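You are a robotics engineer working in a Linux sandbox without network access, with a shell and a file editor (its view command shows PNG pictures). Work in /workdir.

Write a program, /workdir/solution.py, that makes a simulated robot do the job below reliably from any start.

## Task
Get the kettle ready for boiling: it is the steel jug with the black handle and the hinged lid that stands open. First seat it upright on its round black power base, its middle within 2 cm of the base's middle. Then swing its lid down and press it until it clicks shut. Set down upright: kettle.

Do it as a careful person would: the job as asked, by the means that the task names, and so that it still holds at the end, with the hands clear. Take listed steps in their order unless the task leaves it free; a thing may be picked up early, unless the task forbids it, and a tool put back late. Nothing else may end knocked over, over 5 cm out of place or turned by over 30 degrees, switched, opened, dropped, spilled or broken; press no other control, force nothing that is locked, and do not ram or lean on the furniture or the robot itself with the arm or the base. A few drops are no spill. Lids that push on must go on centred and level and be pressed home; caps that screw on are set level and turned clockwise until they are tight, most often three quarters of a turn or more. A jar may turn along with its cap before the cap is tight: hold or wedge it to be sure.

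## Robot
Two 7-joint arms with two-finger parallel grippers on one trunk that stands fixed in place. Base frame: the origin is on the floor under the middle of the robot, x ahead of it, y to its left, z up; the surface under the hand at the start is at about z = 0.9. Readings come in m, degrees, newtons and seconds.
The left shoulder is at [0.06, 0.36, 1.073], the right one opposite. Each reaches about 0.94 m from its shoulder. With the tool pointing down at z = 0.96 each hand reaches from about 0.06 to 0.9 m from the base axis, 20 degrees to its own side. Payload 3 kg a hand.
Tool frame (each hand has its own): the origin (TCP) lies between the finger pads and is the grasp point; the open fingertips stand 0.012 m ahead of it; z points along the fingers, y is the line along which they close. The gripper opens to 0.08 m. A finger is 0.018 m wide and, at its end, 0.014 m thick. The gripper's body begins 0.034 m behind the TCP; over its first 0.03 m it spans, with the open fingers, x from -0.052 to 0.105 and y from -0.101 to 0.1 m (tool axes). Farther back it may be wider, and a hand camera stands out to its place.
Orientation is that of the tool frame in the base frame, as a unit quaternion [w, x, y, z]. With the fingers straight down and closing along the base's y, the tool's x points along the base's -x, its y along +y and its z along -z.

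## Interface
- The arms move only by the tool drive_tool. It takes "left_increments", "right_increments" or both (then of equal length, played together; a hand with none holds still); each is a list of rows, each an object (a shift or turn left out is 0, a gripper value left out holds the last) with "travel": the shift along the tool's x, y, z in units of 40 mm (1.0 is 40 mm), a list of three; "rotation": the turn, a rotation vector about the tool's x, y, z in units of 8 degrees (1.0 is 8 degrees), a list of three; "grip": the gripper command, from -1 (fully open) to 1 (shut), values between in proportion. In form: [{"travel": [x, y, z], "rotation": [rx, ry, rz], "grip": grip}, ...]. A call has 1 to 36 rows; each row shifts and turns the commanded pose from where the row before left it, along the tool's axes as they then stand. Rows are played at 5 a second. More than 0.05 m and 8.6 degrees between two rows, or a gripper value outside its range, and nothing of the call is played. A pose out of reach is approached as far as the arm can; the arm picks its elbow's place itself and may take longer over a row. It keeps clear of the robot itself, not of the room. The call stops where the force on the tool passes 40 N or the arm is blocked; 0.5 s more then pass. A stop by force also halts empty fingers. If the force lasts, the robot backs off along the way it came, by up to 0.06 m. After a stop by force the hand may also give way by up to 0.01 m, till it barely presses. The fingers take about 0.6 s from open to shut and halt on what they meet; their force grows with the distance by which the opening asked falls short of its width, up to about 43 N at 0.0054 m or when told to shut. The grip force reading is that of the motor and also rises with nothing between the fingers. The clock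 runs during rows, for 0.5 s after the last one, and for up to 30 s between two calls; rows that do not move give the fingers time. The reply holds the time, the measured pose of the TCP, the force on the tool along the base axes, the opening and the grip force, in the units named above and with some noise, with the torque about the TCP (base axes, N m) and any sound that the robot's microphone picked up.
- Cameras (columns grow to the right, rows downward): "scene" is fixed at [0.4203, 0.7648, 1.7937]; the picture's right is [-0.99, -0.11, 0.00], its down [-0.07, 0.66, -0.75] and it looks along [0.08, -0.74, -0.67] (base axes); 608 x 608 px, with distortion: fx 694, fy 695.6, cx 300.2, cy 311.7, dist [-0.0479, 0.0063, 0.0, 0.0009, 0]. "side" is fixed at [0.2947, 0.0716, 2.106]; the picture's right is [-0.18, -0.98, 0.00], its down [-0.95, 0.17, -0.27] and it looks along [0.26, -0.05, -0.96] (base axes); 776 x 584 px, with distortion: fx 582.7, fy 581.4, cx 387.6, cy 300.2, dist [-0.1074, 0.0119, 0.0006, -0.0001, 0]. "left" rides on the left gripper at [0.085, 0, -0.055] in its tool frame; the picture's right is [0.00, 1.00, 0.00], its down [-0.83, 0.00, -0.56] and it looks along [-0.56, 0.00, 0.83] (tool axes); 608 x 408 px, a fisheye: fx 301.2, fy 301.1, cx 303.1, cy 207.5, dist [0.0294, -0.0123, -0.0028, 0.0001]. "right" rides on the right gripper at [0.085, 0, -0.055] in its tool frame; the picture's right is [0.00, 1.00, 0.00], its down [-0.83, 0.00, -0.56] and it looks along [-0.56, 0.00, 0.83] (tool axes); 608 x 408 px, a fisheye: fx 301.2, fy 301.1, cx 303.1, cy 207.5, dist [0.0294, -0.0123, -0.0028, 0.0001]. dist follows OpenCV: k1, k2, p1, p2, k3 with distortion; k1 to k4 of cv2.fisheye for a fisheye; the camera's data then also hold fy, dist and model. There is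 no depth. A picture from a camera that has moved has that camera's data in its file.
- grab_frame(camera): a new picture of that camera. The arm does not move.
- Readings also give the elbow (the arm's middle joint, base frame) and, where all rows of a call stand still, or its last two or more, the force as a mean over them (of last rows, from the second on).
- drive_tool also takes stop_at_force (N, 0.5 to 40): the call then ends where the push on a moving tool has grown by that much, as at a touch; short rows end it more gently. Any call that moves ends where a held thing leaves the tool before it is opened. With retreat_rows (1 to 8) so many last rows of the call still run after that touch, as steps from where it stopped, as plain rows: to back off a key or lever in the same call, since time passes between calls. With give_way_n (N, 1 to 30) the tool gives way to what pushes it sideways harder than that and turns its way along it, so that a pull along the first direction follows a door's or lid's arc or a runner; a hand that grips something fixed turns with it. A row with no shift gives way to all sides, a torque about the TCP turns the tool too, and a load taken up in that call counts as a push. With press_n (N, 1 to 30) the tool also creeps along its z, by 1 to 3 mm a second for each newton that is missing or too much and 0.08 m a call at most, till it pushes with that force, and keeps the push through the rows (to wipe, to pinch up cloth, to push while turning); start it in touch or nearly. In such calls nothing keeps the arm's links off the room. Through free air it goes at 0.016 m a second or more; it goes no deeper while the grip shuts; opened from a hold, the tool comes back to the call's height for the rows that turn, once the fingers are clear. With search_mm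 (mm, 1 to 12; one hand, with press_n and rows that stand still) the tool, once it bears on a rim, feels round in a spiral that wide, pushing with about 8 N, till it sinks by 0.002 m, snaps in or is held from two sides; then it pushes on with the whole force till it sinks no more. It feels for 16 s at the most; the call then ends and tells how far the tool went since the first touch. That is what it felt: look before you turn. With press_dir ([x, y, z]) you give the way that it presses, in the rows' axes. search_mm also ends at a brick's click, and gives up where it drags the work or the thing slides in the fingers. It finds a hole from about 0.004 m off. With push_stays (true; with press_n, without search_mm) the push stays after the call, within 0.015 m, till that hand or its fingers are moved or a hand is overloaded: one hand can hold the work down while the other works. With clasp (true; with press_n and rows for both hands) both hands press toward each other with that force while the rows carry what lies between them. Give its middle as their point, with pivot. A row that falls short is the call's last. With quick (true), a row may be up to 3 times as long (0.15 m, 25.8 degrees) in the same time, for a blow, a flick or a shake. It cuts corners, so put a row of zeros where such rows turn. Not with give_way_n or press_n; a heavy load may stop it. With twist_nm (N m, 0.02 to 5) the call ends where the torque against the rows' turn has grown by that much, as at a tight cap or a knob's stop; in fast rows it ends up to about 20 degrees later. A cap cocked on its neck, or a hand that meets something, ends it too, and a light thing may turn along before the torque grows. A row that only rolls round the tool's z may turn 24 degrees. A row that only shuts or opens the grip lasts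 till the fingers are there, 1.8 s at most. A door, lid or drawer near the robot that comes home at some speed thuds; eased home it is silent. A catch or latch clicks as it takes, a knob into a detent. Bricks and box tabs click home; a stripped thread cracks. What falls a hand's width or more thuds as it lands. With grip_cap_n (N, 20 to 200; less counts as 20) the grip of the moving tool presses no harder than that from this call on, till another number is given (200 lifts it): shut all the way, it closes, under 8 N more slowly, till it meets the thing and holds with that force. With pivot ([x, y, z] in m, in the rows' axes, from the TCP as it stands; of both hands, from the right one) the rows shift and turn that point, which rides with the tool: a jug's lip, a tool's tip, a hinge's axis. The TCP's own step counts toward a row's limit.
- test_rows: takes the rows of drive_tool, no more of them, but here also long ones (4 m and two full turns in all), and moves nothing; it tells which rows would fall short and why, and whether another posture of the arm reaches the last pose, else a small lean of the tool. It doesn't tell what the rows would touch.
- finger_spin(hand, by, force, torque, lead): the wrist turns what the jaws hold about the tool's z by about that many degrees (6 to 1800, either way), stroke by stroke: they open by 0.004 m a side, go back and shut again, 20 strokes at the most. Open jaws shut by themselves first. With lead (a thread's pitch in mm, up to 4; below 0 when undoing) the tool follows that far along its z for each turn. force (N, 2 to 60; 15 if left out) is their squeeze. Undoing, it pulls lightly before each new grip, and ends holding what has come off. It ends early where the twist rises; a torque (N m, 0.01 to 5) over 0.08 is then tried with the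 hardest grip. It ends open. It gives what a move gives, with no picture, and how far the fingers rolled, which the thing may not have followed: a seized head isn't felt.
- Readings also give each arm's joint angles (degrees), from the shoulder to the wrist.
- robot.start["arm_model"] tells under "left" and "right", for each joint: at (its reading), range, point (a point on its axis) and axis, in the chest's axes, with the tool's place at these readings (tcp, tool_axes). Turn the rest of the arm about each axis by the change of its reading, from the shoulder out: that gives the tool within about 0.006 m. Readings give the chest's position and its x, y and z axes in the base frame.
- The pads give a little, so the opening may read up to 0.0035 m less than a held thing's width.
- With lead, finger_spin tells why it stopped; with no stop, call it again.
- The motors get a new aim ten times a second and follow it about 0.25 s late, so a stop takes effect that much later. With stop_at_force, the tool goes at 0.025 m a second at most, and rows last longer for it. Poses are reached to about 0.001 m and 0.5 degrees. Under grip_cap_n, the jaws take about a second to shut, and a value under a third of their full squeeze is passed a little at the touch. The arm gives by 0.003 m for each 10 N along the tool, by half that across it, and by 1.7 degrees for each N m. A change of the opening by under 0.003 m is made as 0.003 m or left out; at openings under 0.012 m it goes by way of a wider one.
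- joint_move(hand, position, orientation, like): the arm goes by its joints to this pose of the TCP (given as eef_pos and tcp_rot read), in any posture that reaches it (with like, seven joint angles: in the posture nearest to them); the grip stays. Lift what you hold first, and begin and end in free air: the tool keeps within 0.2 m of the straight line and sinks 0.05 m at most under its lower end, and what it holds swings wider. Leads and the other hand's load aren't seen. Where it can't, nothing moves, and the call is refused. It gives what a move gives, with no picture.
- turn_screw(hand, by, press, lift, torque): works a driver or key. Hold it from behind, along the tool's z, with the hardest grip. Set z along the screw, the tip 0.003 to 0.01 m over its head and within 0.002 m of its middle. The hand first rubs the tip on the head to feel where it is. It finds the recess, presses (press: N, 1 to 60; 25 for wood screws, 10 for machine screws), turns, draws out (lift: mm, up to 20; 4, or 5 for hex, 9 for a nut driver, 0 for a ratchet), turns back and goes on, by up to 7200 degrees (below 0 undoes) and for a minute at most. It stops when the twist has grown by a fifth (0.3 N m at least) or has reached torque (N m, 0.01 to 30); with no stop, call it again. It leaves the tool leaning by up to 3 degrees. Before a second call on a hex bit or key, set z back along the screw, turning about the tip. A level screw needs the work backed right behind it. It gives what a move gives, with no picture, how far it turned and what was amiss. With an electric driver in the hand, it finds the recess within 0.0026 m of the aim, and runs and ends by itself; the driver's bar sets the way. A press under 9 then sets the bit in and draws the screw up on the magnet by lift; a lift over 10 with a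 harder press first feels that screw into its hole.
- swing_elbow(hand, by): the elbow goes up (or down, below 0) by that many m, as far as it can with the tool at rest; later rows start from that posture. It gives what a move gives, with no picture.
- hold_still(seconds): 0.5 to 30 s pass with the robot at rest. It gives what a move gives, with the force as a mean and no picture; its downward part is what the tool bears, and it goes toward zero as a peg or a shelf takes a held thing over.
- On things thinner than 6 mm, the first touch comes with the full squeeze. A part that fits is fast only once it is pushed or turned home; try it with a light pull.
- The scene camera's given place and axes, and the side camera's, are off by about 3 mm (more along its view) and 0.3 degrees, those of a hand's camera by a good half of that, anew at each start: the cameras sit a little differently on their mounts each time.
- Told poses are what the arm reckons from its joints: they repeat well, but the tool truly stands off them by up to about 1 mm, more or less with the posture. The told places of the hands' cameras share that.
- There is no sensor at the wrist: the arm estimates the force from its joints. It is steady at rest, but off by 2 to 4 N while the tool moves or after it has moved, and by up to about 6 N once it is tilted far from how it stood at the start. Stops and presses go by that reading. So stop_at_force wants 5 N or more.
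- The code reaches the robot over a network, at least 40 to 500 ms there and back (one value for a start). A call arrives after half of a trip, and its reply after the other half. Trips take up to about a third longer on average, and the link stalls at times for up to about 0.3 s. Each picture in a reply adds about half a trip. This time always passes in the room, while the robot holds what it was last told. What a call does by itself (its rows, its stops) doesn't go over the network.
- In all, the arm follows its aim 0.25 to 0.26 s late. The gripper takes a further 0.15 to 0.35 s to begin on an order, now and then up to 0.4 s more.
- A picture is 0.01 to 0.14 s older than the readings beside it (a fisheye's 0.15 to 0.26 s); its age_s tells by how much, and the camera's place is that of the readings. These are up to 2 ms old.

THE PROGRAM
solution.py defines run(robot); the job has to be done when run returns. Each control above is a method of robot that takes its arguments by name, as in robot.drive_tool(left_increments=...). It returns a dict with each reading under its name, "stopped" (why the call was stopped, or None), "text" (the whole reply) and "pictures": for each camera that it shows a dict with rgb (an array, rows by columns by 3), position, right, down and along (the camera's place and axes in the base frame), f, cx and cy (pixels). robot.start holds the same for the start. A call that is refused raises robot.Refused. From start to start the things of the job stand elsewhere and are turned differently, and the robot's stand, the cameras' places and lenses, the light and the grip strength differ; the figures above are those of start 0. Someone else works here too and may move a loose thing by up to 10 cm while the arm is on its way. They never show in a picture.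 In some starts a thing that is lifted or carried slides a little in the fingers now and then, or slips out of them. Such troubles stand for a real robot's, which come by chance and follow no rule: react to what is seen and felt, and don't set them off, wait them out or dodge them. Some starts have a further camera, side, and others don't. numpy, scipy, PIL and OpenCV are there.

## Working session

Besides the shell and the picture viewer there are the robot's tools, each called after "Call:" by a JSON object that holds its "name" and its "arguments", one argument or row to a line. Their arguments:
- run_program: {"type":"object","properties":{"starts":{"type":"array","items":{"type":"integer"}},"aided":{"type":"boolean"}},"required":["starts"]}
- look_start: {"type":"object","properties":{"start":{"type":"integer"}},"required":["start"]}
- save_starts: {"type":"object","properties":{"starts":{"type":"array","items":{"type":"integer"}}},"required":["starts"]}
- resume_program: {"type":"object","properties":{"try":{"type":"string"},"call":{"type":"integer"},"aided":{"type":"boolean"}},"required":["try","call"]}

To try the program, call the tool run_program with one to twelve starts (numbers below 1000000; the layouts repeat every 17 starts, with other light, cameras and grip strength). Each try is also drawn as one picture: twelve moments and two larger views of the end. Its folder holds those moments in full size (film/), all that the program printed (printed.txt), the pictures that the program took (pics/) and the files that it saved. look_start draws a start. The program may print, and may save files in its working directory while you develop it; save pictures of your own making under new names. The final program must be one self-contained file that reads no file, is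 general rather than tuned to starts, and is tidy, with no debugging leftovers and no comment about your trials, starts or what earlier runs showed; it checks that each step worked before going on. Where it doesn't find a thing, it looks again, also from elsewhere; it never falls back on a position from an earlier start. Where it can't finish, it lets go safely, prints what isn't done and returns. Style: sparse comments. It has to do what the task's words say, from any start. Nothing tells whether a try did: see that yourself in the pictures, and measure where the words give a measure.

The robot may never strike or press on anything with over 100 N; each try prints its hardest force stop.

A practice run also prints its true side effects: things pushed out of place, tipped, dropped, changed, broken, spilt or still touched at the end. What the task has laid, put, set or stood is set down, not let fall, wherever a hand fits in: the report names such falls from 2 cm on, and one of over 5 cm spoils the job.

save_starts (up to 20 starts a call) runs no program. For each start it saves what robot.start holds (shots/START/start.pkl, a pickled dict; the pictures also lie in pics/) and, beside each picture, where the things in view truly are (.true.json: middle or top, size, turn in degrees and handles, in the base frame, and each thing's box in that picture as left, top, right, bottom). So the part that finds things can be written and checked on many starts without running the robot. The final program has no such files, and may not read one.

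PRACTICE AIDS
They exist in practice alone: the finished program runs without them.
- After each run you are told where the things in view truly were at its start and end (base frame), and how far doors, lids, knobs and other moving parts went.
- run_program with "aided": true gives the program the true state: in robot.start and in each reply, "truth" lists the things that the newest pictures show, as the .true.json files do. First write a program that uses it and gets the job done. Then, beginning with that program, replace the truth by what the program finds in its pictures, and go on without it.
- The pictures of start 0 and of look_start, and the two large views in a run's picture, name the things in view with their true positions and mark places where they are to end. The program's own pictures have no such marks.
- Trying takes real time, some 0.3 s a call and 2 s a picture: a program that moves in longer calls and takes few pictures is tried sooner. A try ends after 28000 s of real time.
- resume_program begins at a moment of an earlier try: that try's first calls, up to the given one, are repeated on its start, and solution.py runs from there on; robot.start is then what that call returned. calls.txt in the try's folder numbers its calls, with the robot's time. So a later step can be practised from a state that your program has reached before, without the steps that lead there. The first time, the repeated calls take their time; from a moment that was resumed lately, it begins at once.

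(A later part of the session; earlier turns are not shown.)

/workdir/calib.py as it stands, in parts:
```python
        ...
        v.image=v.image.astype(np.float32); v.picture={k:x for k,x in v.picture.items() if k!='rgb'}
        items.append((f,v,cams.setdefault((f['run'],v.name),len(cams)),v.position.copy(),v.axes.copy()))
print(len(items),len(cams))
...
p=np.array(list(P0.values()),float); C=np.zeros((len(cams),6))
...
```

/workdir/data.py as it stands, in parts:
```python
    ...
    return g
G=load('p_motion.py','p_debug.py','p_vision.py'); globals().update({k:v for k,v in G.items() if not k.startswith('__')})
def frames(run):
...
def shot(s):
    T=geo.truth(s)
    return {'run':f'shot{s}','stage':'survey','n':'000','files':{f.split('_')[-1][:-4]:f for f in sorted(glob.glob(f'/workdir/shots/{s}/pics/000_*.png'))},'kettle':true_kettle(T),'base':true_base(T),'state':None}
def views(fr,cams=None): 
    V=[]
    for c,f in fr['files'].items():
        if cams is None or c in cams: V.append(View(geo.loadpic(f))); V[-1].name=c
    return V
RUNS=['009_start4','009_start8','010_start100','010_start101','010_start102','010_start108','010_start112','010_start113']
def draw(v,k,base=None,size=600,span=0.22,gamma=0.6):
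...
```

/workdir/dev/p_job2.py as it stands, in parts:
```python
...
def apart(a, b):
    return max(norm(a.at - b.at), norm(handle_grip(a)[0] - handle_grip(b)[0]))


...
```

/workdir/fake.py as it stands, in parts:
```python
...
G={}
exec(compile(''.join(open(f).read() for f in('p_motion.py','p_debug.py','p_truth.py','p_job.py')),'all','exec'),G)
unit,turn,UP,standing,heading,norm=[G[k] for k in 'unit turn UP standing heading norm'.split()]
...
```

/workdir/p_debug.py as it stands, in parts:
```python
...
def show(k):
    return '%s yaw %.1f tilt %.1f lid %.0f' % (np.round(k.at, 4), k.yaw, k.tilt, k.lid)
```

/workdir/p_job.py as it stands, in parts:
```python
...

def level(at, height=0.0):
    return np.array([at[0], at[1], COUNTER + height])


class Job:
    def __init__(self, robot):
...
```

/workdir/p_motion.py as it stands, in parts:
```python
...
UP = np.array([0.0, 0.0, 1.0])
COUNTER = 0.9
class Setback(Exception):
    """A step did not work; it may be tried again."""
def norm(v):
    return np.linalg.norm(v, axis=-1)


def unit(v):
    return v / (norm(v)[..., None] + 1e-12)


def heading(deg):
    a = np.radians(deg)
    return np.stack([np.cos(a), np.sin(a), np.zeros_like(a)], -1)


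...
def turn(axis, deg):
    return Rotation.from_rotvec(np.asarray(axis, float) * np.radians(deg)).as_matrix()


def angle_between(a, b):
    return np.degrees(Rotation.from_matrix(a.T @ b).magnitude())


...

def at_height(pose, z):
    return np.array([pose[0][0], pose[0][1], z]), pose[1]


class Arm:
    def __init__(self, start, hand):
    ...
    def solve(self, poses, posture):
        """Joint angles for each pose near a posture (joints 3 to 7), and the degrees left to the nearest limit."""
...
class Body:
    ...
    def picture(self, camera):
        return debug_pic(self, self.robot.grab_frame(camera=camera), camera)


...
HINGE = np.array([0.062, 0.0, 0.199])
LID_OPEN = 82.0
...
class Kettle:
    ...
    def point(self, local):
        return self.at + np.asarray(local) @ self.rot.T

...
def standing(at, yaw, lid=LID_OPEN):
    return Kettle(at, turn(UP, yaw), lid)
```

```bash
cd /workdir
cat > p_vision.py <<'E'


def dot(a, b):
    return np.einsum("...i,...i", a, b)


class View:
    def __init__(self, picture):
        self.picture = picture
        self.position = np.array(picture["position"], float)
        self.axes = np.column_stack([picture[axis] for axis in ("right", "down", "along")])
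        self.fisheye = picture.get("model") == "fisheye"
        self.image = cv2.GaussianBlur(np.asarray(picture["rgb"], np.float32), (0, 0), 0.7) + 10
        self.shade = np.log(self.image).mean(2)

    def doubt(self, point):
        """How far the camera's told pose may put this point off, along the picture's axes."""
        across = np.hypot(0.001, 0.002 * norm(point - self.position))
        return np.array([across, across, 0.0025]) * (1 if self.fisheye else 1.7)

    def project(self, points):
        x, y, z = np.moveaxis(((points - self.position) @ self.axes).astype(np.float32), -1, 0)
        k = np.float32(self.picture.get("dist", np.zeros(5)))
        r = np.sqrt(x * x + y * y) + 1e-9
        angle = np.arctan2(r, z)
        if self.fisheye:
            scale = angle * (1 + angle ** 2 * np.polyval(k[3::-1], angle ** 2)) / r
            u, v = x * scale, y * scale
        else:
            x, y = x / np.maximum(z, 0.01), y / np.maximum(z, 0.01)
            r2 = x * x + y * y
            scale = 1 + r2 * np.polyval(k[[4, 1, 0]], r2) + 2 * (k[2] * y + k[3] * x)
            u, v = x * scale + k[3] * r2, y * scale + k[2] * r2
        f = self.picture["f"]
        u, v = np.float32(self.picture["cx"] + f * u), np.float32(self.picture["cy"] + self.picture.get("fy", f) * v)
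        rows, columns = self.shade.shape
        # The gripper fills the foot of a hand camera's picture.
        inside = (u > 2) & (u < columns - 3) & (v > 2) & (v < (0.92 if self.fisheye else 0.99) * rows)
        return u, v, inside & (angle < (1.08 if self.fisheye else 0.9))

    def sample(self, image, points):
        u, v, inside = self.project(points)
        return cv2.remap(image, u, v, cv2.INTER_LINEAR, borderMode=cv2.BORDER_REPLICATE), inside

    def edges_near(self, points, normals, dark, reach):
        """How far along each normal the best edge lies, how clear it is (0 to 1), and a pixel's size there."""
        pixel = norm(points - self.position) / self.picture["f"]
        reach = np.maximum(reach, 3 * pixel)
        steps = np.linspace(-1, 1, 25)
        offsets, half = reach[:, None] * steps, np.maximum(pixel, reach / 12)[:, None]
        inner, outer = (self.sample(self.image, points[:, None] + (offsets + side * half)[..., None] * normals[:, None])[0]
                        for side in (-1, 1))
        rise, ratio = (np.where(dark[:, None], step.mean(-1), 0.58 * norm(step)) for step in (outer - inner, np.log(outer / inner)))
        clear = np.clip(1.25 * np.tanh(ratio / 0.3) - 0.25, 0, 1)
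        peaks = (rise[:, 1:-1] >= rise[:, :-2]) & (rise[:, 1:-1] > rise[:, 2:])
        merit = peaks * (clear * (1 - 0.4 * steps ** 2))[:, 1:-1]
        row, best = np.arange(len(points)), merit.argmax(1) + 1
        a, b, c = rise[row, best - 1], rise[row, best], rise[row, best + 1]
        offset = offsets[row, best] + reach / 12 * np.clip(0.5 * (a - c) / np.minimum(a - 2 * b + c, -1e-6), -0.5, 0.5)
        return offset, clear[row, best] * peaks[row, best - 1], pixel


# An outline has a row for each point of an edge: centre, tangent, face, radius, taper, dark inside, on the lid.
RADIUS, TAPER, DARK, ON_LID = 9, 10, 11, 12
HEIGHT, FOOT, NARROWING = 0.196, 0.0809, 0.113
LID_MIDDLE, LID_RADIUS, LID_FRONT = np.array([-0.0616, 0, -0.0006]), 0.0567, -0.102
HANDLE = np.array([(80, 0, 180), (100, 0, 181), (112, 0, 174), (120, 0, 165), (122.6, 0, 152), (125.4, 0, 70),
                   (122, 0, 57), (113, 0, 47), (90, 0, 40)]) / 1000


def edge(points, radius=0.0, taper=0.0, face=0.0, dark=True, on_lid=False):
    """One side of a line or tube through the points. With a face, it shows only where that is turned to the eye."""
    n = len(points)
    tangent = unit(np.gradient(points, axis=0, edge_order=2))
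    rest = [np.broadcast_to(column, n)[:, None] for column in (radius, taper, dark, on_lid)]
    return np.hstack([points, tangent, np.broadcast_to(face, (n, 3)), *rest])


def ring(radius, z, span=175, n=36):
    return radius * heading(np.linspace(-span, span, n)) + z * UP


def outward(points):
    return unit(points * [1, 1, 0])


def kettle_outline(lid, foot=True):
    way = np.r_[0, np.cumsum(norm(np.diff(HANDLE, axis=0)))]
    handle = np.column_stack([np.interp(np.linspace(0, way[-1], 24), way, column) for column in HANDLE.T])
    z = np.linspace(0.03, 0.185, 12)
    axis, wall = z[:, None] * UP, FOOT - NARROWING * z
    top, bottom = ring(0.0783, 0.0163)[::-1], ring(0.0787, 0.003)
    parts = [edge(handle, 0.011), edge(handle[::-1], 0.011), edge(top, face=outward(top)),
             edge(axis, wall, NARROWING, dark=False), edge(axis[::-1], wall[::-1], -NARROWING, dark=False)]
    if foot:
        parts.append(edge(bottom, face=outward(bottom)))
    if lid > 30:
        parts.append(edge(ring(0.056, 0.195, 130, 24), face=UP))
    swing = turn([0, 1, 0], lid)
    front = np.linspace([LID_FRONT, 0.028, LID_MIDDLE[2]], [LID_FRONT, -0.028, LID_MIDDLE[2]], 5)
    for border in (ring(LID_RADIUS, 0, 130, 28) + LID_MIDDLE, front):
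        border = HINGE + border @ swing.T
        parts += [edge(border[::side], 0.002, face=side * swing[:, 2], on_lid=True) for side in (1, -1)]
    return np.vstack(parts)


def base_outline():
    top, bottom = ring(0.09, 0.021), ring(0.0895, 0.0015)
    return np.vstack([edge(top, face=-outward(top)), edge(bottom, face=outward(bottom))])


def silhouette(outline, eye):
    """The outline's points as seen from the eye, their outward normals, and whether they show."""
    centre, tangent, face = outline[:, 0:3], outline[:, 3:6], outline[:, 6:9]
    radius, taper = outline[:, RADIUS], outline[:, TAPER]
    sight = eye - centre
    along = dot(sight, tangent)
    across = sight - along[..., None] * tangent
    distance = np.sqrt(dot(across, across)) + 1e-9
    across /= distance[..., None]
    cos = np.clip((radius - taper * along) / distance, -1, 1)
    out = cos[..., None] * across + np.sqrt(1 - cos ** 2)[..., None] * np.cross(tangent, across)
    facing = dot(sight, face) >= 0.1 * np.hypot(along, distance) * norm(face)
    shows = facing & (np.abs(cos) < 0.9) & (distance > 0.25 * np.abs(along))
    return centre + radius[:, None] * out, out + taper[:, None] * tangent, shows


def hidden(points, eye, kettle):
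    """Whether the kettle's body or lid stands between the points and the eye."""
    points, sight = (points - kettle.at) @ kettle.rot, (eye - points) @ kettle.rot + 1e-9
    ends = -points[..., 2] / sight[..., 2], (HEIGHT - points[..., 2]) / sight[..., 2]
    first, last = np.maximum(0, np.minimum(*ends)), np.maximum(*ends)
    way = np.clip(-dot(points[..., :2], sight[..., :2]) / dot(sight[..., :2], sight[..., :2]), first, last)
    nearest = points + way[..., None] * sight
    by_body = (last > first + 0.002) & (norm(nearest[..., :2]) < FOOT - NARROWING * nearest[..., 2] - 0.004)
    swing = turn([0, 1, 0], kettle.lid)
    points, sight = (points - HINGE) @ swing - LID_MIDDLE, sight @ swing
    way = -points[..., 2] / sight[..., 2]
    return by_body | ((way * norm(sight) > 0.01) & (norm(points + way[..., None] * sight) < LID_RADIUS))


def trace(view, outline, at, rot):
    """The silhouette in the base frame, for one pose or many."""
    points, normals, shows = silhouette(outline, (view.position - at)[..., None, :] @ rot)
    rot = np.swapaxes(rot, -1, -2)
    return at[..., None, :] + points @ rot, normals @ rot, shows


def contrast(views, outline, at, rot, reach, screen=None):
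    """For each pose, how much darker it is just inside the outline than just outside."""
    total = np.zeros(len(at))
    outline = outline[outline[:, DARK] > 0]
    for view in views:
        for i in range(0, len(at), 500):
            points, normals, shows = trace(view, outline, at[i:i + 500], rot[i:i + 500])
            if screen:
                shows &= ~hidden(points, view.position, screen)
            (inner, a), (outer, b) = (view.sample(view.shade, points + side * reach * normals) for side in (-1, 1))
            total[i:i + 500] += (np.tanh((outer - inner) / 0.4) * (shows & a & b)).sum(1)
    return total


def lattice(*axes):
    return np.stack(np.meshgrid(*axes, indexing="ij"), -1).reshape(-1, len(axes))


def leaders(places, scores, count, apart):
    """The best places that differ from each other by more than apart."""
    places, chosen = places[np.argsort(-scores)], []
    while len(places) and len(chosen) < count:
        chosen.append(places[0])
        places = places[(np.abs(places - places[0]) > apart).any(1)]
    return np.array(chosen)


def fit(views, pose, outline_of, slack, screen=None):
    """Pulls the outline onto the pictures' edges. Slack: how far the shift, turn and lid may leave the given pose.

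    Returns the pose and, for each view, how many points show and how many of them lie on an edge.
    """
    slack = np.concatenate([slack, *(view.doubt(pose.at) for view in views)]) / 3
    change, start = np.zeros(len(slack)), pose
    for reach in (0.014, 0.012, 0.009, 0.006, 0.004, 0.003):
        outline = outline_of(pose)
        rows = []
        for i, view in enumerate(views):
            shift = slice(7 + 3 * i, 10 + 3 * i)
            points, normals, shows = trace(view, outline, pose.at, pose.rot)
            shows &= view.project(points)[2] & ~hidden(points, view.position, screen or pose)
            if not shows.any():
                continue
            points, normals, dark = points[shows], normals[shows], outline[shows, DARK] > 0
            found = view.edges_near(points + view.axes @ change[shift], normals, dark, reach)
            jac = np.zeros((len(points), len(slack)))
            jac[:, :3], jac[:, 3:6], jac[:, shift] = normals, np.cross(points - pose.at, normals), normals @ view.axes
            jac[:, 6] = outline[shows, ON_LID] * (np.cross(points - pose.point(HINGE), normals) @ pose.rot[:, 1])
            rows.append((jac, *found, np.full(len(points), i)))
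        if not rows:
            return pose, np.zeros(len(views)), np.zeros(len(views))
        jac, offset, clear, pixel, source = map(np.concatenate, zip(*rows))
        noise, miss = np.hypot(0.6 * pixel, 0.0007), offset
        for _ in range(5):
            weighted = jac.T * clear / noise ** 2 / (1 + (miss / np.maximum(1.5 * noise, reach / 2)) ** 2) ** 2
            step = np.linalg.solve(weighted @ jac + np.diag(slack ** -2), weighted @ offset - change / slack ** 2)
            miss = offset - jac @ step
        change += step
        pose = Kettle(start.at + change[:3], turn(np.degrees(change[3:6]), 1) @ start.rot, start.lid + np.degrees(change[6]))
    match = clear * (np.abs(miss) < np.maximum(0.0018, pixel))
    return pose, np.bincount(source, minlength=len(views)), np.bincount(source, match, len(views))
E
cat > t1.py <<'E'
from data import *
import time
rng=np.random.default_rng(0)
def err(k,t):
    d=(k.at-t.at)@turn(UP,t.yaw)*1000; h=(k.point([.12,0,.144])-t.point([.12,0,.144]))@turn(UP,t.yaw)*1000
    return d,h,Rotation.from_matrix(t.rot.T@k.rot).as_rotvec(degrees=True),k.lid-t.lid
for r in RUNS[2:6]:
  for i,f in enumerate(frames(r)[:13]):
    t=f['kettle']; V=views(f)
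    g=Kettle(t.at+rng.uniform(-.005,.005,3)*[1,1,0],turn(UP,rng.uniform(-4,4))@t.rot,t.lid)
    if t.at[2]<0.905: g=standing(level(g.at) if 0 else [*g.at[:2],0.9],g.yaw,g.lid); sl=[.03,.03,.0015,.005,.005,.3,.1]
    else: sl=[.03,.03,.01,.07,.07,.3,.1]
    t0=time.time(); k,n,m=fit(V,g,lambda p:kettle_outline(p.lid,norm((t.at-f['base'])[:2])>0.1),sl); dt=time.time()-t0
    d,h,a,l=err(k,t)
    print(r[-3:],i,f['stage'][:12].ljust(12),d.round(1),h.round(1),a.round(1),'%.0f'%l,' '.join('%s %.0f/%d'%(v.name[:2],b,a) for v,a,b in zip(V,n,m)),'%.2f'%dt)
E
python t1.py
```

```text
100 0 survey<attem [ 0.8  0.7 -1.7] [ 0.3  0.4 -1.3] [ 0.  -0.2 -0.1] 0 ri 83/135 le 67/140 sc 86/114 si 74/132 0.04
100 1 unmoved<take [ 0.1 -2.4 -0.6] [-0.7 -2.1  0. ] [-0.  -0.3  0.1] -1 ri 48/73 le 96/129 0.02
100 2 unmoved<take [-1.  -2.2 -1.1] [-1.5 -2.  -0.8] [ 0.  -0.2  0.1] -1 ri 96/114 le 95/129 0.02
100 3 unmoved<take [-0.8 -1.8 -1.1] [-1.1 -1.5 -0.8] [ 0.1 -0.1  0.2] -1 ri 98/118 le 99/129 0.02
100 4 take<attempt [-3.  -1.3 -0.8] [-2.7 -1.2 -1. ] [-0.   0.1  0. ] 1 ri 51/72 0.01
100 5 see_held<che [ 1.4 -1.6 -2.7] [-0.9 -1.  -0.6] [-0.2 -1.   0. ] -0 ri 50/70 le 82/110 0.02
100 6 see_held<che [-1.4 -0.1 -1.6] [-1.2 -0.1 -1.8] [-0.1  0.1 -0.1] -0 ri 53/71 le 94/147 sc 94/137 si 33/72 0.03
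100 7 see_held<che [-0.2  0.3 -3.1] [-1.8  0.6 -1.8] [-0.2 -0.6 -0.1] -1 ri 51/71 le 69/128 sc 42/143 si 54/93 0.03
100 8 see_held<sea [ 0.6 -0.2 -3.1] [-1.1 -0.1 -1.6] [-0.  -0.7  0. ] -1 ri 50/70 le 74/129 sc 52/144 si 39/78 0.03
100 9 unmoved<conf [-1.5 -0.1 -1.2] [-1.1 -0.7 -1.6] [ 0.1  0.2 -0.2] -2 ri 73/118 le 59/101 sc 53/144 si 43/77 0.03
100 10 survey<attem [-0.2 -0.  -0.5] [-0.9 -1.1  0.3] [ 0.2 -0.3 -0.3] -2 ri 80/134 le 59/101 sc 53/144 si 40/76 0.03
100 11 unmoved<take [-0.  -3.3  2.6] [ -0.2 -14.4   3.4] [-0.1  0.1 -5.4] 1 ri 51/137 le 81/126 0.02
100 12 unmoved<take [-2.6 -1.2  0.3] [-1.  -1.3 -1.4] [0.1 0.7 0.2] -1 ri 87/106 le 60/101 0.02
101 0 survey<attem [1.4 0.2 0.7] [1.4 0.4 0.7] [-0. -0.  0.] -0 ri 88/140 le 71/117 sc 92/147 si 40/72 0.04
101 1 unmoved<take [ 0.6 -1.7  1.2] [ 0.3 -1.3  1.5] [-0.  -0.1  0.1] 0 ri 48/71 le 85/126 0.02
101 2 unmoved<take [ 0.7 -0.6  0.7] [ 0.6 -0.4  0.7] [-0.  -0.   0.1] 1 ri 86/110 le 88/126 0.02
101 3 unmoved<take [ 1.2 -0.5  0.3] [ 1.2 -0.4  0.3] [-0.  0.  0.] 1 ri 94/116 le 85/126 0.02
101 4 take<attempt [ 0.4  0.2 -0.1] [ 0.2 -0.3  0. ] [ 0.1 -0.  -0.1] 0 ri 53/69 0.01
101 5 see_held<che [ 1.7 -0.2  0.9] [ 1.5 -0.1  1.2] [ 0.1 -0.1  0.1] 2 ri 53/68 le 72/121 0.02
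101 6 see_held<che [ 0.7 -1.   2.1] [ 2.1 -1.3  1. ] [ 0.   0.5 -0.1] -3 ri 49/68 le 86/146 sc 94/147 si 42/71 0.03
101 7 see_held<che [2.1 0.4 0.8] [ 1.7 -0.5  1.2] [ 0.1 -0.2 -0.3] 1 ri 51/68 le 53/101 sc 62/102 si 84/123 0.03
101 8 see_held<sea [ 0.9 -0.   1.2] [ 1.9 -1.1  0.4] [ 0.1  0.4 -0.4] -0 ri 54/68 le 57/101 sc 79/119 si 79/123 0.03
101 9 unmoved<conf [0.3 0.1 1.5] [ 0.8 -1.   1.1] [ 0.1  0.2 -0.3] 1 ri 85/104 le 51/101 sc 83/102 si 86/122 0.03
101 10 unmoved<clos [2.4 1.7 0.7] [0.  1.1 2.6] [ 0.3 -0.9  0.1] 1 ri 54/87 le 56/101 0.02
101 11 unmoved<clos [4.3 1.3 1.2] [-0.7 -9.8  4.8] [ 0.7 -1.8 -4.6] 0 ri 15/24 le 64/120 0.02
101 12 unmoved<conf [ 0.6 -0.9  3.7] [ 1.3 -2.8  3.1] [ 0.3  0.3 -0.6] 1 ri 63/119 le 63/120 sc 95/118 si 79/114 0.03
102 0 survey<attem [-0.2  0.2 -0.3] [-0.3  0.  -0.3] [-0.1 -0.  -0.2] -1 ri 90/143 le 70/119 sc 37/72 0.03
102 1 unmoved<take [-0.8 -0.9 -0.3] [-0.9 -0.9 -0.2] [-0. -0. -0.] -0 ri 42/69 le 99/129 0.02
102 2 unmoved<take [-2.2 -2.5  0.3] [-2.3 -2.   0.3] [-0.1 -0.   0.1] -0 ri 89/110 le 99/129 0.02
102 3 unmoved<take [-2.4 -2.   0.5] [-2.5 -1.5  0.5] [-0.1 -0.   0.2] -0 ri 93/116 le 96/128 0.02
102 4 take<attempt [-0.9 -2.9  0.1] [-0.6 -1.8 -0.1] [-0.1  0.1  0.5] 0 ri 56/71 0.01
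102 5 see_held<che [-0.9 -1.5 -0.2] [-0.8 -0.7 -0.2] [-0.1  0.   0.3] 0 ri 54/69 le 89/128 0.02
102 6 see_held<che [-0.8 -2.6  0.4] [-0.9 -1.5  0.5] [-0.2 -0.1  0.3] -1 ri 48/68 le 90/148 sc 48/116 0.03
102 7 see_held<che [-1.4 -3.4  0.9] [-0.6 -1.9  0.2] [-0.2  0.3  0.5] -2 ri 53/67 le 54/101 sc 79/131 0.03
102 8 see_held<sea [-1.6 -2.9  0.6] [-0.9 -2.4  0. ] [-0.2  0.3  0. ] -2 ri 53/69 le 60/102 sc 79/131 0.03
102 9 unmoved<conf [-2.  -3.5  0.8] [-1.2 -2.8  0.2] [-0.1  0.3  0.2] -2 ri 75/97 le 65/102 sc 91/131 0.03
102 10 unmoved<clos [-0.6 -1.7 -0.3] [-2.9 -2.1  1.6] [ 0.1 -0.9 -0. ] 1 ri 58/86 le 68/102 0.02
102 11 unmoved<clos [-1.3  5.  -1.5] [-2.9  2.9 -0.2] [ 2.3 -0.6  1.8] 1 ri 21/30 le 69/120 0.02
102 12 unmoved<conf [-2.8 -2.3  1.7] [-1.7 -3.3  0.8] [ 0.4  0.4 -0.1] 0 ri 72/119 le 70/120 sc 89/118 0.03
108 0 survey<attem [ 1.6 -0.1  0.4] [ 1.  -0.1  0.9] [-0.  -0.2 -0. ] -0 ri 78/129 le 26/49 sc 96/117 si 62/111 0.03
108 1 unmoved<take [ 0.9 -2.  -0.6] [ 0.3 -1.7 -0.1] [ 0.  -0.2  0.2] -1 ri 46/65 le 84/117 0.02
108 2 unmoved<take [ 1.2 -2.  -0.9] [ 0.8 -1.7 -0.6] [-0.1 -0.2  0.1] -0 ri 99/118 le 78/117 0.02
108 3 unmoved<take [ 1.  -1.8 -0.6] [-0.9 15.8 -0.1] [ 0.1 -0.2  8.6] -1 ri 54/122 le 58/115 0.02
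108 4 take<attempt [ 1.6 -1.9 -0.3] [ 1.6 -1.6 -0.2] [-0.  -0.   0.1] -0 ri 54/67 0.01
108 5 see_held<che [ 0.6 -1.8 -1.2] [ 1.  -1.1 -1.5] [-0.2  0.1  0.1] -1 ri 55/67 le 80/114 0.02
108 6 see_held<che [ 2.4 -0.4 -1.3] [ 1.  -0.7 -0.3] [ 0.3 -0.5  0.2] 1 ri 45/68 le 83/149 sc 42/158 si 37/70 0.03
108 7 see_held<che [ 1.  -1.5  0.1] [ 1.9 -1.  -0.6] [-0.1  0.3  0.2] -2 ri 50/68 le 50/101 sc 37/112 si 50/82 0.03
108 8 see_held<sea [ 0.8 -2.2  0.1] [ 1.4 -1.  -0.3] [-0.4  0.2  0.1] -1 ri 51/68 le 54/102 sc 38/112 si 35/76 0.03
108 9 unmoved<conf [ 2.  -1.5 -0.6] [ 1.9 -1.  -0.5] [ 0.  -0.   0.3] -2 ri 79/113 le 52/102 sc 32/112 si 42/71 0.03
108 10 unmoved<clos [ 1.1 -4.7  1.3] [ 0.1 -3.6  2.4] [-0.7 -0.5 -0.3] 2 ri 55/85 le 63/102 0.02
108 11 unmoved<clos [ 2.3  1.7 -1.2] [-0.4  1.2  1.4] [ 1.5 -1.2  1.6] 1 ri 26/38 le 64/120 0.02
108 12 unmoved<conf [-0.5 -4.1  2.2] [-0.2 -3.5  1.9] [-0.1  0.1  0.1] -0 ri 78/118 le 62/120 sc 36/121 si 47/61 0.03
```

```bash
cd /workdir && python - <<'E'
s=open('p_vision.py').read()
s=s[:s.index('def trace(')]
s+='''def trace(view, outline, at, rot, screen=None):
    """The silhouette in the base frame, for one pose or many. A screen is a kettle that may stand in front of it."""
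    points, normals, shows = silhouette(outline, (view.position - at)[..., None, :] @ rot)
    rot = np.swapaxes(rot, -1, -2)
    points, normals = at[..., None, :] + points @ rot, normals @ rot
    if screen:
        shows &= ~hidden(points - 0.006 * normals, view.position, screen)
    return points, normals, shows


def contrast(views, outline, at, rot, reach, screen):
    """For each pose, how much darker it is just inside the outline than just outside."""
    total = np.zeros(len(at))
    for view in views:
        for i in range(0, len(at), 300):
            points, normals, shows = trace(view, outline, at[i:i + 300], rot[i:i + 300], screen)
            (inner, a), (outer, b) = (view.sample(view.shade, points + side * reach * normals) for side in (-1, 1))
            total[i:i + 300] += (np.tanh((outer - inner) / 0.4) * (shows & a & b)).sum(1)
    return total


def lattice(*axes):
    return np.stack(np.meshgrid(*axes, indexing="ij"), -1).reshape(-1, len(axes))


def search(views, outline, near, heights, yaws, screen=None):
    """Likely upright places and yaws of the outline, near a point or anywhere on the counter, from coarse to fine."""
    outline = outline[outline[:, DARK] > 0]
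    pivot = outline[:, :3].mean(0) * [1, 1, 0]
    low, high = ([0.3, -0.65], [1.05, 0.7]) if near is None else (near[:2] - 0.2, near[:2] + 0.2)
    cell = np.array([0.02, 0.02, 0.01, 20])
    places = lattice(np.arange(low[0], high[0], 0.02), np.arange(low[1], high[1], 0.02), [np.mean(heights)], yaws)
    around = lattice(*[[-1, 0, 1] if many else [0] for many in (True, True, len(heights) > 1, len(yaws) > 1)])
    for reach, thinning, count in ((0.014, 3, 40), (0.009, 2, 12), (0.006, 1, 4)):
        rot = turn(UP, places[:, 3:])
        at = places[:, :3] - rot @ pivot
        order, best = np.argsort(-contrast(views, outline[::thinning], at, rot, reach, screen)), []
        while len(order) and len(best) < count:
            best.append(order[0])
            order = order[(np.abs(places[order] - places[order[0]]) > [0.015, 0.015, 1, 15]).any(1)]
        found = list(zip(at[best], places[best, 3]))
        places = (places[best, None] + around * cell * [0.5, 0.5, 1, 0.5]).reshape(-1, 4)
        cell = cell / 2
    return found


# How far a fit may leave its first guess: shift (m), turn and lid (rad).
ON_COUNTER = [0.03, 0.03, 0.0015, 0.005, 0.005, 0.3, 0.15]
ANYHOW = [0.03, 0.03, 0.012, 0.08, 0.08, 0.3, 0.15]
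LYING_FLAT = [0.03, 0.03, 0.001, 0.005, 0.005, 1e-4, 1e-4]


class Fit:
    """An outline pulled onto the pictures' edges; each camera may shift as far as its told pose is in doubt."""

    def __init__(self, views, start, outline_of, slack, screen=None):
        slack = np.concatenate([slack, *(view.doubt(start.at) for view in views)]) / 3
        change, pose = np.zeros(len(slack)), start
        for reach in (0.014, 0.012, 0.009, 0.006, 0.004, 0.003):
            outline = outline_of(pose)
            rows = [self.measure(view, i, change, outline, pose, screen, reach) for i, view in enumerate(views)]
            jac, offset, clear, pixel, source = map(np.concatenate, zip(*rows))
            noise, miss = np.hypot(0.6 * pixel, 0.0007), offset
            for _ in range(5):
                weighted = jac.T * clear / noise ** 2 / (1 + (miss / np.maximum(1.5 * noise, reach / 2)) ** 2) ** 2
                step = np.linalg.solve(weighted @ jac + np.diag(slack ** -2), weighted @ offset - change / slack ** 2)
                miss = offset - jac @ step
            change += step
            lid = np.clip(start.lid + np.degrees(change[6]), 0, LID_OPEN)
            pose = Kettle(start.at + change[:3], turn(np.degrees(change[3:6]), 1) @ start.rot, lid)
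        self.pose = pose
        matched = np.bincount(source, clear * (np.abs(miss) < np.maximum(0.0018, pixel)), len(views))
        shown = np.bincount(source, minlength=len(views))
        # The points that lie on an edge, beyond those that would by chance.
        self.score = np.maximum(matched - 0.25 * shown, 0).sum()
        self.share = (matched / (shown + 4)).max()

    @staticmethod
    def measure(view, index, change, outline, pose, screen, reach):
        points, normals, shows = trace(view, outline, pose.at, pose.rot, screen)
        if not screen:
            shows &= ~hidden(points, view.position, pose)
        shift = slice(7 + 3 * index, 10 + 3 * index)
        shows &= view.project(points)[2]
        offset, clear, pixel = view.edges_near(points + view.axes @ change[shift], normals, outline[:, DARK] > 0, reach, shows)
        points, normals = points[shows], normals[shows]
        jac = np.zeros((len(points), len(change)))
        jac[:, :3], jac[:, 3:6], jac[:, shift] = normals, np.cross(points - pose.at, normals), normals @ view.axes
        jac[:, 6] = outline[shows, ON_LID] * (np.cross(points - pose.point(HINGE), normals) @ pose.rot[:, 1])
        return jac, offset, clear, pixel, np.full(len(points), index)


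def best(fits):
    return max(fits, key=lambda fit: fit.score)


def swivelled(kettle, about, yaw, pitch=0.0, lid=None):
    rot = kettle.rot @ turn(UP, yaw) @ turn([0, 1, 0], pitch)
    return Kettle(kettle.point(about) - rot @ about, rot, kettle.lid if lid is None else lid)


class Eyes:
    def __init__(self, body):
        self.body = body
        self.fixed = [camera for camera in ("scene", "side") if camera in body.robot.start["pictures"]]

    def look(self, *cameras):
        return [View(self.body.picture(camera)) for camera in cameras]

    def fit_kettle(self, views, start, slack=ANYHOW):
        # On the base, the foot's lower edge is sunk in the dish.
        return Fit(views, start, lambda pose: kettle_outline(pose.lid, not 0.01 < start.at[2] - COUNTER < 0.03), slack)

    def kettle_guesses(self, views, guess):
        if guess:
            yield [swivelled(guess, np.zeros(3), yaw, lid=lid) for yaw in (0, -6, 6) for lid in (max(guess.lid, 70), 0)]
        for near in [guess.at, None] if guess else [None]:
            yield [standing(at, yaw, lid) for lid in (LID_OPEN, 0)
                   for at, yaw in search(views, kettle_outline(lid), near, [COUNTER, COUNTER + 0.02], np.arange(0, 360, 20))]

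    def find_kettle(self, views, guess):
        fits = []
        for starts in self.kettle_guesses(views, guess):
            fits += [self.fit_kettle(views, start) for start in starts]
            fit = best(fits)
            fits += [self.fit_kettle(views, swivelled(fit.pose, np.zeros(3), yaw)) for yaw in (-7, 0, 7)]
            fit = self.last = best(fits)
            if fit.score > 30 and fit.share > 0.5:
                break
        else:
            raise Setback("the kettle is not in sight")
        kettle = fit.pose
        if abs(kettle.at[2] - COUNTER) < 0.006 and kettle.tilt < 2.5:
            kettle = self.fit_kettle(views, standing(level(kettle.at), kettle.yaw, kettle.lid), ON_COUNTER).pose
        return kettle

    def find_held(self, views, guess):
        bar = np.array([0.123, 0, 0.147])
        fit = best(self.fit_kettle(views, swivelled(guess, bar, yaw)) for yaw in (0, -6, 6, -12, 12, -19, 19, -26, 26))
        fit = self.last = best(self.fit_kettle(views, swivelled(fit.pose, bar, 0, pitch)) for pitch in (0, -4, 4))
        if fit.score < 20 or fit.share < 0.5 or norm(fit.pose.point(bar) - guess.point(bar)) > 0.025:
            raise Setback("the kettle is not in the hand as it should be")
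        return fit.pose

    def find_base(self, views, guess, kettle):
        outline = base_outline()

        def fit_at(at):
            return Fit(views, standing(level(at), 0), lambda pose: outline, LYING_FLAT, kettle)

        fit = best(fit_at(at) for at, _ in search(views, outline, guess, [COUNTER], [0], kettle))
        if guess is not None:
            stayed = fit_at(guess)
            fit = stayed if stayed.score > fit.score - 3 else fit
        self.last = fit
        if fit.score < 5 or fit.share < 0.45:
            raise Setback("the base is not in sight")
        return level(fit.pose.at)
'''
s=s.replace('''    def edges_near(self, points, normals, dark, reach):
        """How far along each normal the best edge lies, how clear it is (0 to 1), and a pixel's size there."""
''','''    def edges_near(self, points, normals, dark, reach, shows):
        """How far along each normal the best edge lies, how clear it is (0 to 1), and a pixel's size there."""
        if not shows.any():
            return np.zeros((3, 0))
        points, normals, dark = points[shows], normals[shows], dark[shows]
''')
open('p_vision.py','w').write(s)
j=open('p_job.py').read()
lv='''def level(at, height=0.0):
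    return np.array([at[0], at[1], COUNTER + height])


'''
j=j.replace(lv,''); open('p_job.py','w').write(j)
m=open('p_motion.py').read()
m=m.replace('def at_height(pose, z):\n    return np.array([pose[0][0], pose[0][1], z]), pose[1]\n\n\n',lv); open('p_motion.py','w').write(m)
E
grep -n at_height *.py | grep -v solution.py
cat > ev.py <<'E'
from data import *
import time,sys
class B: 
    class robot: start={'pictures':{}}
def err(k,t):
    d=(k.at-t.at)@turn(UP,t.yaw)*1000; h=(k.point([.12,0,.144])-t.point([.12,0,.144]))@turn(UP,t.yaw)*1000
    return d,h,angle_between(t.rot,k.rot),k.lid-t.lid
def one(f,guess,bguess,cams=None,held=False,base=True):
    E=Eyes(B); V=views(f,cams); t=f['kettle']; t0=time.time(); out='%s %s %s '%(f['run'][-6:],f['n'],f['stage'][:16].ljust(16)); bad=False
    k=b=None
    try:
        k=(E.find_held if held else E.find_kettle)(V,guess); d,h,a,l=err(k,t)
        out+='K %.1f %.1f a%.1f l%.0f s%.0f %.2f'%(norm(d),norm(h),a,l,E.last.score,E.last.share); bad=norm(d)>5 or norm(h)>5 or abs(l)>6
    except Setback: out+='K none s%.0f %.2f'%(E.last.score,E.last.share); bad=True
    out+=' %.1fs'%(time.time()-t0); t0=time.time()
    if base:
        try:
            b=E.find_base(V,bguess,k or t); out+=' | B %s s%.0f %.2f'%(((b-f['base'])[:2]*1000).round(1),E.last.score,E.last.share); bad|=norm(b-f['base'])>0.005
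        except Setback: out+=' | B none s%.0f %.2f'%(E.last.score,E.last.share); bad=True
        out+=' %.1fs'%(time.time()-t0)
    return out+(' <<<<' if bad else ''),bad,k,b
if __name__=='__main__':
    if sys.argv[1]=='shots':
        for s in map(int,sys.argv[3:]): print(one(shot(s),None,None,sys.argv[2].split(','))[0],flush=True)
E
OMP_NUM_THREADS=1 python ev.py shots right,left,scene $(seq 0 8) > /tmp/a.txt & OMP_NUM_THREADS=1 python ev.py shots right,left,scene $(seq 9 16) > /tmp/b.txt; wait; cat /tmp/a.txt /tmp/b.txt
```

```text
shot0 000 survey           K 0.9 1.2 a0.1 l-0 s150 0.65 4.2s | B [0.1 0.2] s46 0.71 0.1s
shot1 000 survey           K 1.8 1.0 a0.4 l0 s162 0.74 4.3s | B [-0.9  0.3] s44 0.74 0.2s
shot2 000 survey           K 2.9 2.0 a0.9 l-2 s151 0.61 4.4s | B [-2.7 -2.4] s35 0.59 0.1s
shot3 000 survey           K 3.1 3.4 a0.2 l-0 s180 0.75 4.3s | B [-2.1 -1. ] s59 0.87 0.1s
shot4 000 survey           K 2.4 2.1 a0.2 l0 s172 0.73 4.4s | B [-2.2 -3.8] s36 0.74 0.2s
shot5 000 survey           K 2.8 2.7 a0.1 l-0 s152 0.66 4.2s | B [ 1.7 -3.4] s59 0.80 0.1s
shot6 000 survey           K 2.7 2.3 a0.3 l-0 s155 0.75 4.0s | B [-1.2 -3.3] s40 0.72 0.1s
shot7 000 survey           K 1.9 2.3 a0.4 l-0 s98 0.65 3.9s | B [-3.5  0.5] s44 0.76 0.1s
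shot8 000 survey           K 1.3 1.5 a0.3 l-2 s144 0.66 3.9s | B [ 0.8 -6.3] s49 0.86 0.1s <<<<
shot9 000 survey           K 1.8 1.2 a0.3 l0 s140 0.70 4.4s | B [-0.2 -1.4] s45 0.82 0.1s
shot10 000 survey           K 2.1 1.7 a0.3 l0 s171 0.66 4.5s | B [-1.6  1.5] s62 0.86 0.2s
shot11 000 survey           K 1.9 2.1 a0.2 l-0 s176 0.66 4.4s | B [-2.1  2.6] s46 0.76 0.1s
shot12 000 survey           K 2.5 3.1 a0.3 l0 s178 0.72 4.4s | B [-3.8  2.5] s62 0.86 0.2s
shot13 000 survey           K 1.6 1.5 a0.3 l-1 s161 0.66 4.7s | B [-2.4  0.9] s47 0.75 0.2s
shot14 000 survey           K 1.1 1.8 a0.3 l-1 s168 0.74 4.6s | B [-0.3  1.2] s35 0.84 0.1s
shot15 000 survey           K 0.7 0.7 a0.4 l0 s127 0.61 4.5s | B [ 4.1 -2.1] s22 0.51 0.2s
shot16 000 survey           K 5.2 5.6 a0.3 l-1 s159 0.73 4.3s | B [-5.6 -4.7] s51 0.84 0.1s <<<<
```

```bash
cd /workdir && cat >> ev.py <<'E'
    if sys.argv[1]=='runs':
        cams=sys.argv[2].split(','); verbose=sys.argv[3]=='v'
        for r in sys.argv[4:]:
            k=b=None; hold=None
            for i,f in enumerate(frames(r)[:16]):
                s=f['state']; w,x,y,z=s['right_tcp_rot']; tp=np.array(s['right_eef_pos']); tr=Rotation.from_quat([x,y,z,w]).as_matrix()
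                if f['stage'].startswith('take'): hold=(k.rot.T@(tp-k.at),k.rot.T@tr); continue
                held=f['stage'].startswith('see_held'); g=k
                if held: rot=tr@hold[1].T; g=Kettle(tp-rot@hold[0],rot,k.lid)
                o,bad,k2,b2=one(f,g,b,cams,held,base='scene' in f['files'])
                k=k2 or f['kettle']; b=b2 if b2 is not None else b
                if held: hold=(k.rot.T@(tp-k.at),k.rot.T@tr)
                if bad or verbose: print(o,flush=True)
E
export OMP_NUM_THREADS=1; python ev.py runs right,left,scene v 009_start4 010_start100 010_start108 > /tmp/a.txt & python ev.py runs right,left,scene q 009_start8 010_start101 010_start102 010_start112 010_start113 > /tmp/b.txt; wait; cat /tmp/a.txt /tmp/b.txt
```

```text
start4 007 see_kettle<unmov K 0.9 1.7 a0.7 l0 s68 0.66 2.7s
start4 011 see_kettle<unmov K 1.0 0.6 a0.2 l0 s116 0.74 0.2s
start4 014 see_kettle<unmov K 1.0 0.6 a0.2 l0 s119 0.75 0.2s
start4 023 check_hold<take  K 2.0 2.1 a0.9 l-1 s80 0.67 0.2s
start4 031 check_hold<carry K 5.9 2.7 a1.5 l-2 s143 0.69 5.4s | B [-3.8 -0.3] s26 0.61 0.1s <<<<
start4 038 check_hold<carry K none s12 0.44 5.3s | B [0. 2.] s13 0.68 0.1s <<<<
start4 056 see_kettle<let_g K 3.5 2.7 a1.0 l-4 s104 0.77 0.2s
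start4 066 see_kettle<close K 3.3 2.6 a0.6 l-1 s87 0.63 0.2s
start4 072 close_lid<work   K 4.9 8.1 a1.7 l-2 s67 0.78 0.1s <<<<
start4 073 close_lid<work   K 7.0 2.7 a2.1 l-1 s68 0.67 0.2s <<<<
start4 078 close_lid<work   K 14.9 6.1 a4.6 l2 s71 0.63 0.2s <<<<
start4 082 close_lid<work   K 14.6 6.7 a4.5 l2 s56 0.61 0.2s <<<<
start4 087 close_lid<work   K 3.2 4.1 a0.8 l-2 s54 0.60 0.2s
start4 091 close_lid<work   K 3.9 3.9 a0.8 l-3 s51 0.61 0.1s
start4 098 close_lid<work   K 7.7 12.6 a2.0 l-2 s39 0.55 0.1s <<<<
start4 102 close_lid<work   K 6.8 4.9 a1.3 l-2 s42 0.58 0.1s <<<<
art100 001 survey<attempt   K 1.9 1.3 a0.3 l0 s127 0.70 4.5s | B [0.1 1.4] s32 0.69 0.1s
art100 011 unmoved<take     K 2.5 2.2 a0.3 l-1 s92 0.70 0.2s
art100 015 unmoved<take     K 2.6 2.5 a0.2 l-1 s138 0.83 0.2s
art100 018 unmoved<take     K 2.3 2.1 a0.3 l-1 s135 0.81 0.2s
art100 028 see_held<check_h K 2.6 1.5 a0.7 l-1 s89 0.73 0.2s
art100 036 see_held<check_h K 2.2 2.1 a0.3 l-0 s152 0.72 0.3s | B [0.3 3.7] s17 0.49 0.1s
art100 043 see_held<check_h K 3.9 2.3 a1.1 l0 s69 0.67 0.3s | B [-0.2 -1. ] s9 0.47 0.1s
art100 055 see_held<seat    K 4.9 1.8 a1.4 l0 s92 0.67 0.4s | B none s8 0.37 0.1s <<<<
art100 063 unmoved<confirm_ K 2.0 1.7 a0.5 l-1 s90 0.59 0.3s | B none s11 0.44 0.1s <<<<
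art100 068 survey<attempt   K 1.9 2.2 a0.2 l-3 s98 0.59 0.3s | B [ 1.4 -0.1] s16 0.53 0.1s
art100 076 unmoved<take     K 4.7 14.8 a5.1 l0 s68 0.62 0.2s <<<<
art100 080 unmoved<take     K 3.0 2.2 a0.8 l-3 s97 0.80 0.2s
art100 084 unmoved<take     K 3.3 2.4 a0.9 l-5 s94 0.77 0.2s
art100 094 see_held<check_h K 3.4 1.3 a1.1 l0 s61 0.72 0.2s
art108 001 survey<attempt   K 1.2 1.0 a0.3 l-0 s132 0.80 4.5s | B [ 0.5 -1.3] s49 0.76 0.1s
art108 012 unmoved<take     K 2.2 1.8 a0.3 l-1 s90 0.72 0.2s
art108 015 unmoved<take     K 2.5 1.9 a0.2 l-0 s124 0.82 0.2s
art108 019 unmoved<take     K 2.3 1.8 a0.2 l-1 s120 0.81 0.2s
art108 029 see_held<check_h K 2.0 2.2 a0.5 l-1 s90 0.78 0.2s
art108 035 see_held<check_h K 3.4 1.5 a0.8 l0 s76 0.63 0.3s | B [-3.  -1.4] s21 0.54 0.1s
art108 042 see_held<check_h K 1.6 2.2 a0.6 l-0 s66 0.69 0.3s | B [-0.5 -1.8] s16 0.65 0.1s
art108 057 see_held<seat    K 2.5 2.1 a0.6 l-0 s70 0.70 0.3s | B [-1.3 -0.5] s14 0.61 0.1s
art108 064 unmoved<confirm_ K 2.7 2.0 a0.3 l0 s88 0.68 0.2s | B [-3.2 -0.4] s24 0.72 0.1s
art108 076 unmoved<close_li K 5.0 4.3 a0.8 l0 s72 0.62 0.2s <<<<
art108 081 unmoved<close_li K 2.9 2.0 a2.5 l1 s50 0.59 0.1s
art108 092 unmoved<confirm_ K 5.3 4.9 a0.1 l0 s88 0.64 0.2s | B [-0.9 -0.1] s17 0.53 0.1s <<<<
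start8 007 see_kettle<unmov K 5.8 5.7 a0.0 l-1 s85 0.71 2.9s <<<<
start8 011 see_kettle<unmov K 5.9 5.6 a0.3 l-1 s125 0.79 0.2s <<<<
start8 014 see_kettle<unmov K 5.4 5.0 a0.3 l-1 s126 0.80 0.2s <<<<
start8 023 check_hold<take  K 6.4 5.6 a0.4 l0 s87 0.72 0.2s <<<<
start8 029 check_hold<carry K 5.1 4.9 a0.6 l-2 s128 0.70 5.6s | B [-6.  -2.2] s46 0.72 0.1s <<<<
start8 036 check_hold<carry K none s21 0.38 5.7s | B [-4.9 -0.5] s13 0.51 0.1s <<<<
start8 049 see_kettle<let_g K 5.8 6.6 a0.6 l0 s75 0.68 0.2s <<<<
start8 059 see_kettle<close K 6.5 6.5 a0.3 l0 s76 0.68 0.2s <<<<
start8 065 close_lid<work   K 8.1 5.3 a1.1 l-1 s35 0.53 0.1s <<<<
start8 066 close_lid<work   K 8.1 5.5 a2.8 l4 s59 0.57 0.2s <<<<
start8 070 close_lid<work   K 9.9 6.3 a3.4 l5 s54 0.61 0.2s <<<<
start8 075 close_lid<work   K 9.5 6.5 a3.2 l4 s47 0.59 0.2s <<<<
start8 079 close_lid<work   K 10.3 6.5 a3.5 l4 s42 0.57 0.2s <<<<
start8 084 close_lid<work   K 11.4 12.4 a5.8 l4 s40 0.55 0.2s <<<<
start8 091 close_lid<work   K 9.3 6.2 a3.0 l0 s36 0.53 0.1s <<<<
start8 094 close_lid<work   K 8.3 7.0 a0.7 l-0 s36 0.53 0.1s <<<<
art101 075 unmoved<close_li K 3.5 4.2 a3.8 l79 s45 0.60 0.2s <<<<
art112 034 see_held<check_h K 5.6 3.0 a1.3 l-3 s142 0.73 0.3s | B [-6.   2.2] s53 0.80 0.1s <<<<
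art112 041 see_held<check_h K 4.8 3.5 a0.9 l0 s93 0.58 0.4s | B [-6.5 -0.4] s25 0.80 0.1s <<<<
art112 051 see_held<seat    K 4.6 3.6 a0.6 l0 s119 0.62 0.3s | B [-6.6 -0.1] s22 0.68 0.1s <<<<
art112 058 unmoved<confirm_ K 5.2 3.9 a0.6 l-75 s112 0.67 0.2s | B [-4.6  1.9] s31 0.74 0.1s <<<<
art112 070 unmoved<close_li K 5.2 2.8 a1.5 l-1 s61 0.58 0.2s <<<<
art112 075 unmoved<close_li K 5.1 10.8 a4.9 l2 s56 0.62 0.2s <<<<
art112 083 unmoved<confirm_ K 3.6 5.4 a1.2 l1 s118 0.65 0.2s | B [-6.  -1.6] s21 0.70 0.1s <<<<
art113 101 unmoved<close_li K 2.4 5.8 a2.7 l1 s62 0.68 0.1s <<<<
```

```bash
cd /workdir && python - <<'E'
s=open('p_vision.py').read()
s=s.replace('''        matched = np.bincount(source, clear * (np.abs(miss) < np.maximum(0.0018, pixel)), len(views))
        shown = np.bincount(source, minlength=len(views))
''','''        self.shifts = change[7:].reshape(-1, 3)
        match = clear * (np.abs(miss) < np.maximum(0.0018, pixel))
        matched, shown = np.bincount(source, match, len(views)), np.bincount(source, minlength=len(views))
        on_lid = jac[:, 6] != 0
        self.lid_m, self.lid_n = np.bincount(source[on_lid], match[on_lid], len(views)), np.bincount(source[on_lid], minlength=len(views))
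''')
open('p_vision.py','w').write(s)
E
cat > t2.py <<'E'
from ev import *
E=Eyes(B)
for r in RUNS:
    o=[]
    for i,f in enumerate(frames(r)):
        t=f['kettle']
        if not (('confirm' in f['stage'] or 'close' in f['stage'] or 'let_g' in f['stage']) and i<20): continue
        V=views(f,('right','left','scene'))
        fit=E.fit_kettle(V,Kettle(t.at,t.rot,79),[.005,.005,.004,.03,.03,.06,.1])
        if t.lid<30 and r.startswith('009') and i%3: continue
        print(r[-3:],f['n'],'true %2.0f'%t.lid,'fit %.0f'%fit.pose.lid,' '.join('%.0f/%d'%a for a in zip(fit.lid_m,fit.lid_n)))
E
python t2.py
```

```text
rt4 056 true 82 fit 79 11/16 10/30
rt4 066 true 82 fit 81 25/33 10/30
rt4 073 true  3 fit 80 6/26 2/28
rt4 087 true  3 fit 76 3/16 1/26
rt4 102 true  2 fit 80 4/28
rt8 049 true 82 fit 82 15/17 13/26
rt8 059 true 82 fit 82 26/33 4/26
rt8 066 true  3 fit 78 1/24 0/0
rt8 079 true  3 fit 76 3/16 0/0
rt8 094 true  3 fit 76 3/10
rt8 105 true -0 fit 79 0/0
100 063 true 82 fit 79 15/18 0/0 1/33
100 122 true 82 fit 78 15/18 0/0 0/33
101 058 true 82 fit 82 12/16 0/0 9/18
101 070 true 82 fit 82 26/33 0/0
101 075 true  3 fit 82 7/16 0/0
101 083 true -0 fit 80 7/33 0/0 2/18
102 054 true 82 fit 80 15/18 0/0 17/33
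102 065 true 82 fit 82 26/33 0/0
102 070 true  3 fit 79 1/16 0/0
102 078 true -0 fit 79 4/23 0/0 1/33
108 064 true 82 fit 80 14/18 0/0 0/0
108 076 true 82 fit 82 21/33 0/0
108 081 true  3 fit 81 0/17 0/0
108 092 true -0 fit 77 7/28 0/0 0/0
112 058 true 76 fit 76 10/18 0/0 9/31
112 070 true 76 fit 76 22/33 0/0
112 075 true  3 fit 79 0/16 0/0
112 083 true -0 fit 79 1/24 0/0 0/31
113 084 true 82 fit 79 14/18 4/13 14/30
113 095 true 82 fit 81 23/33 11/26
113 101 true  3 fit 82 1/17 1/18
113 112 true -0 fit 79 10/33 3/26 2/30
```

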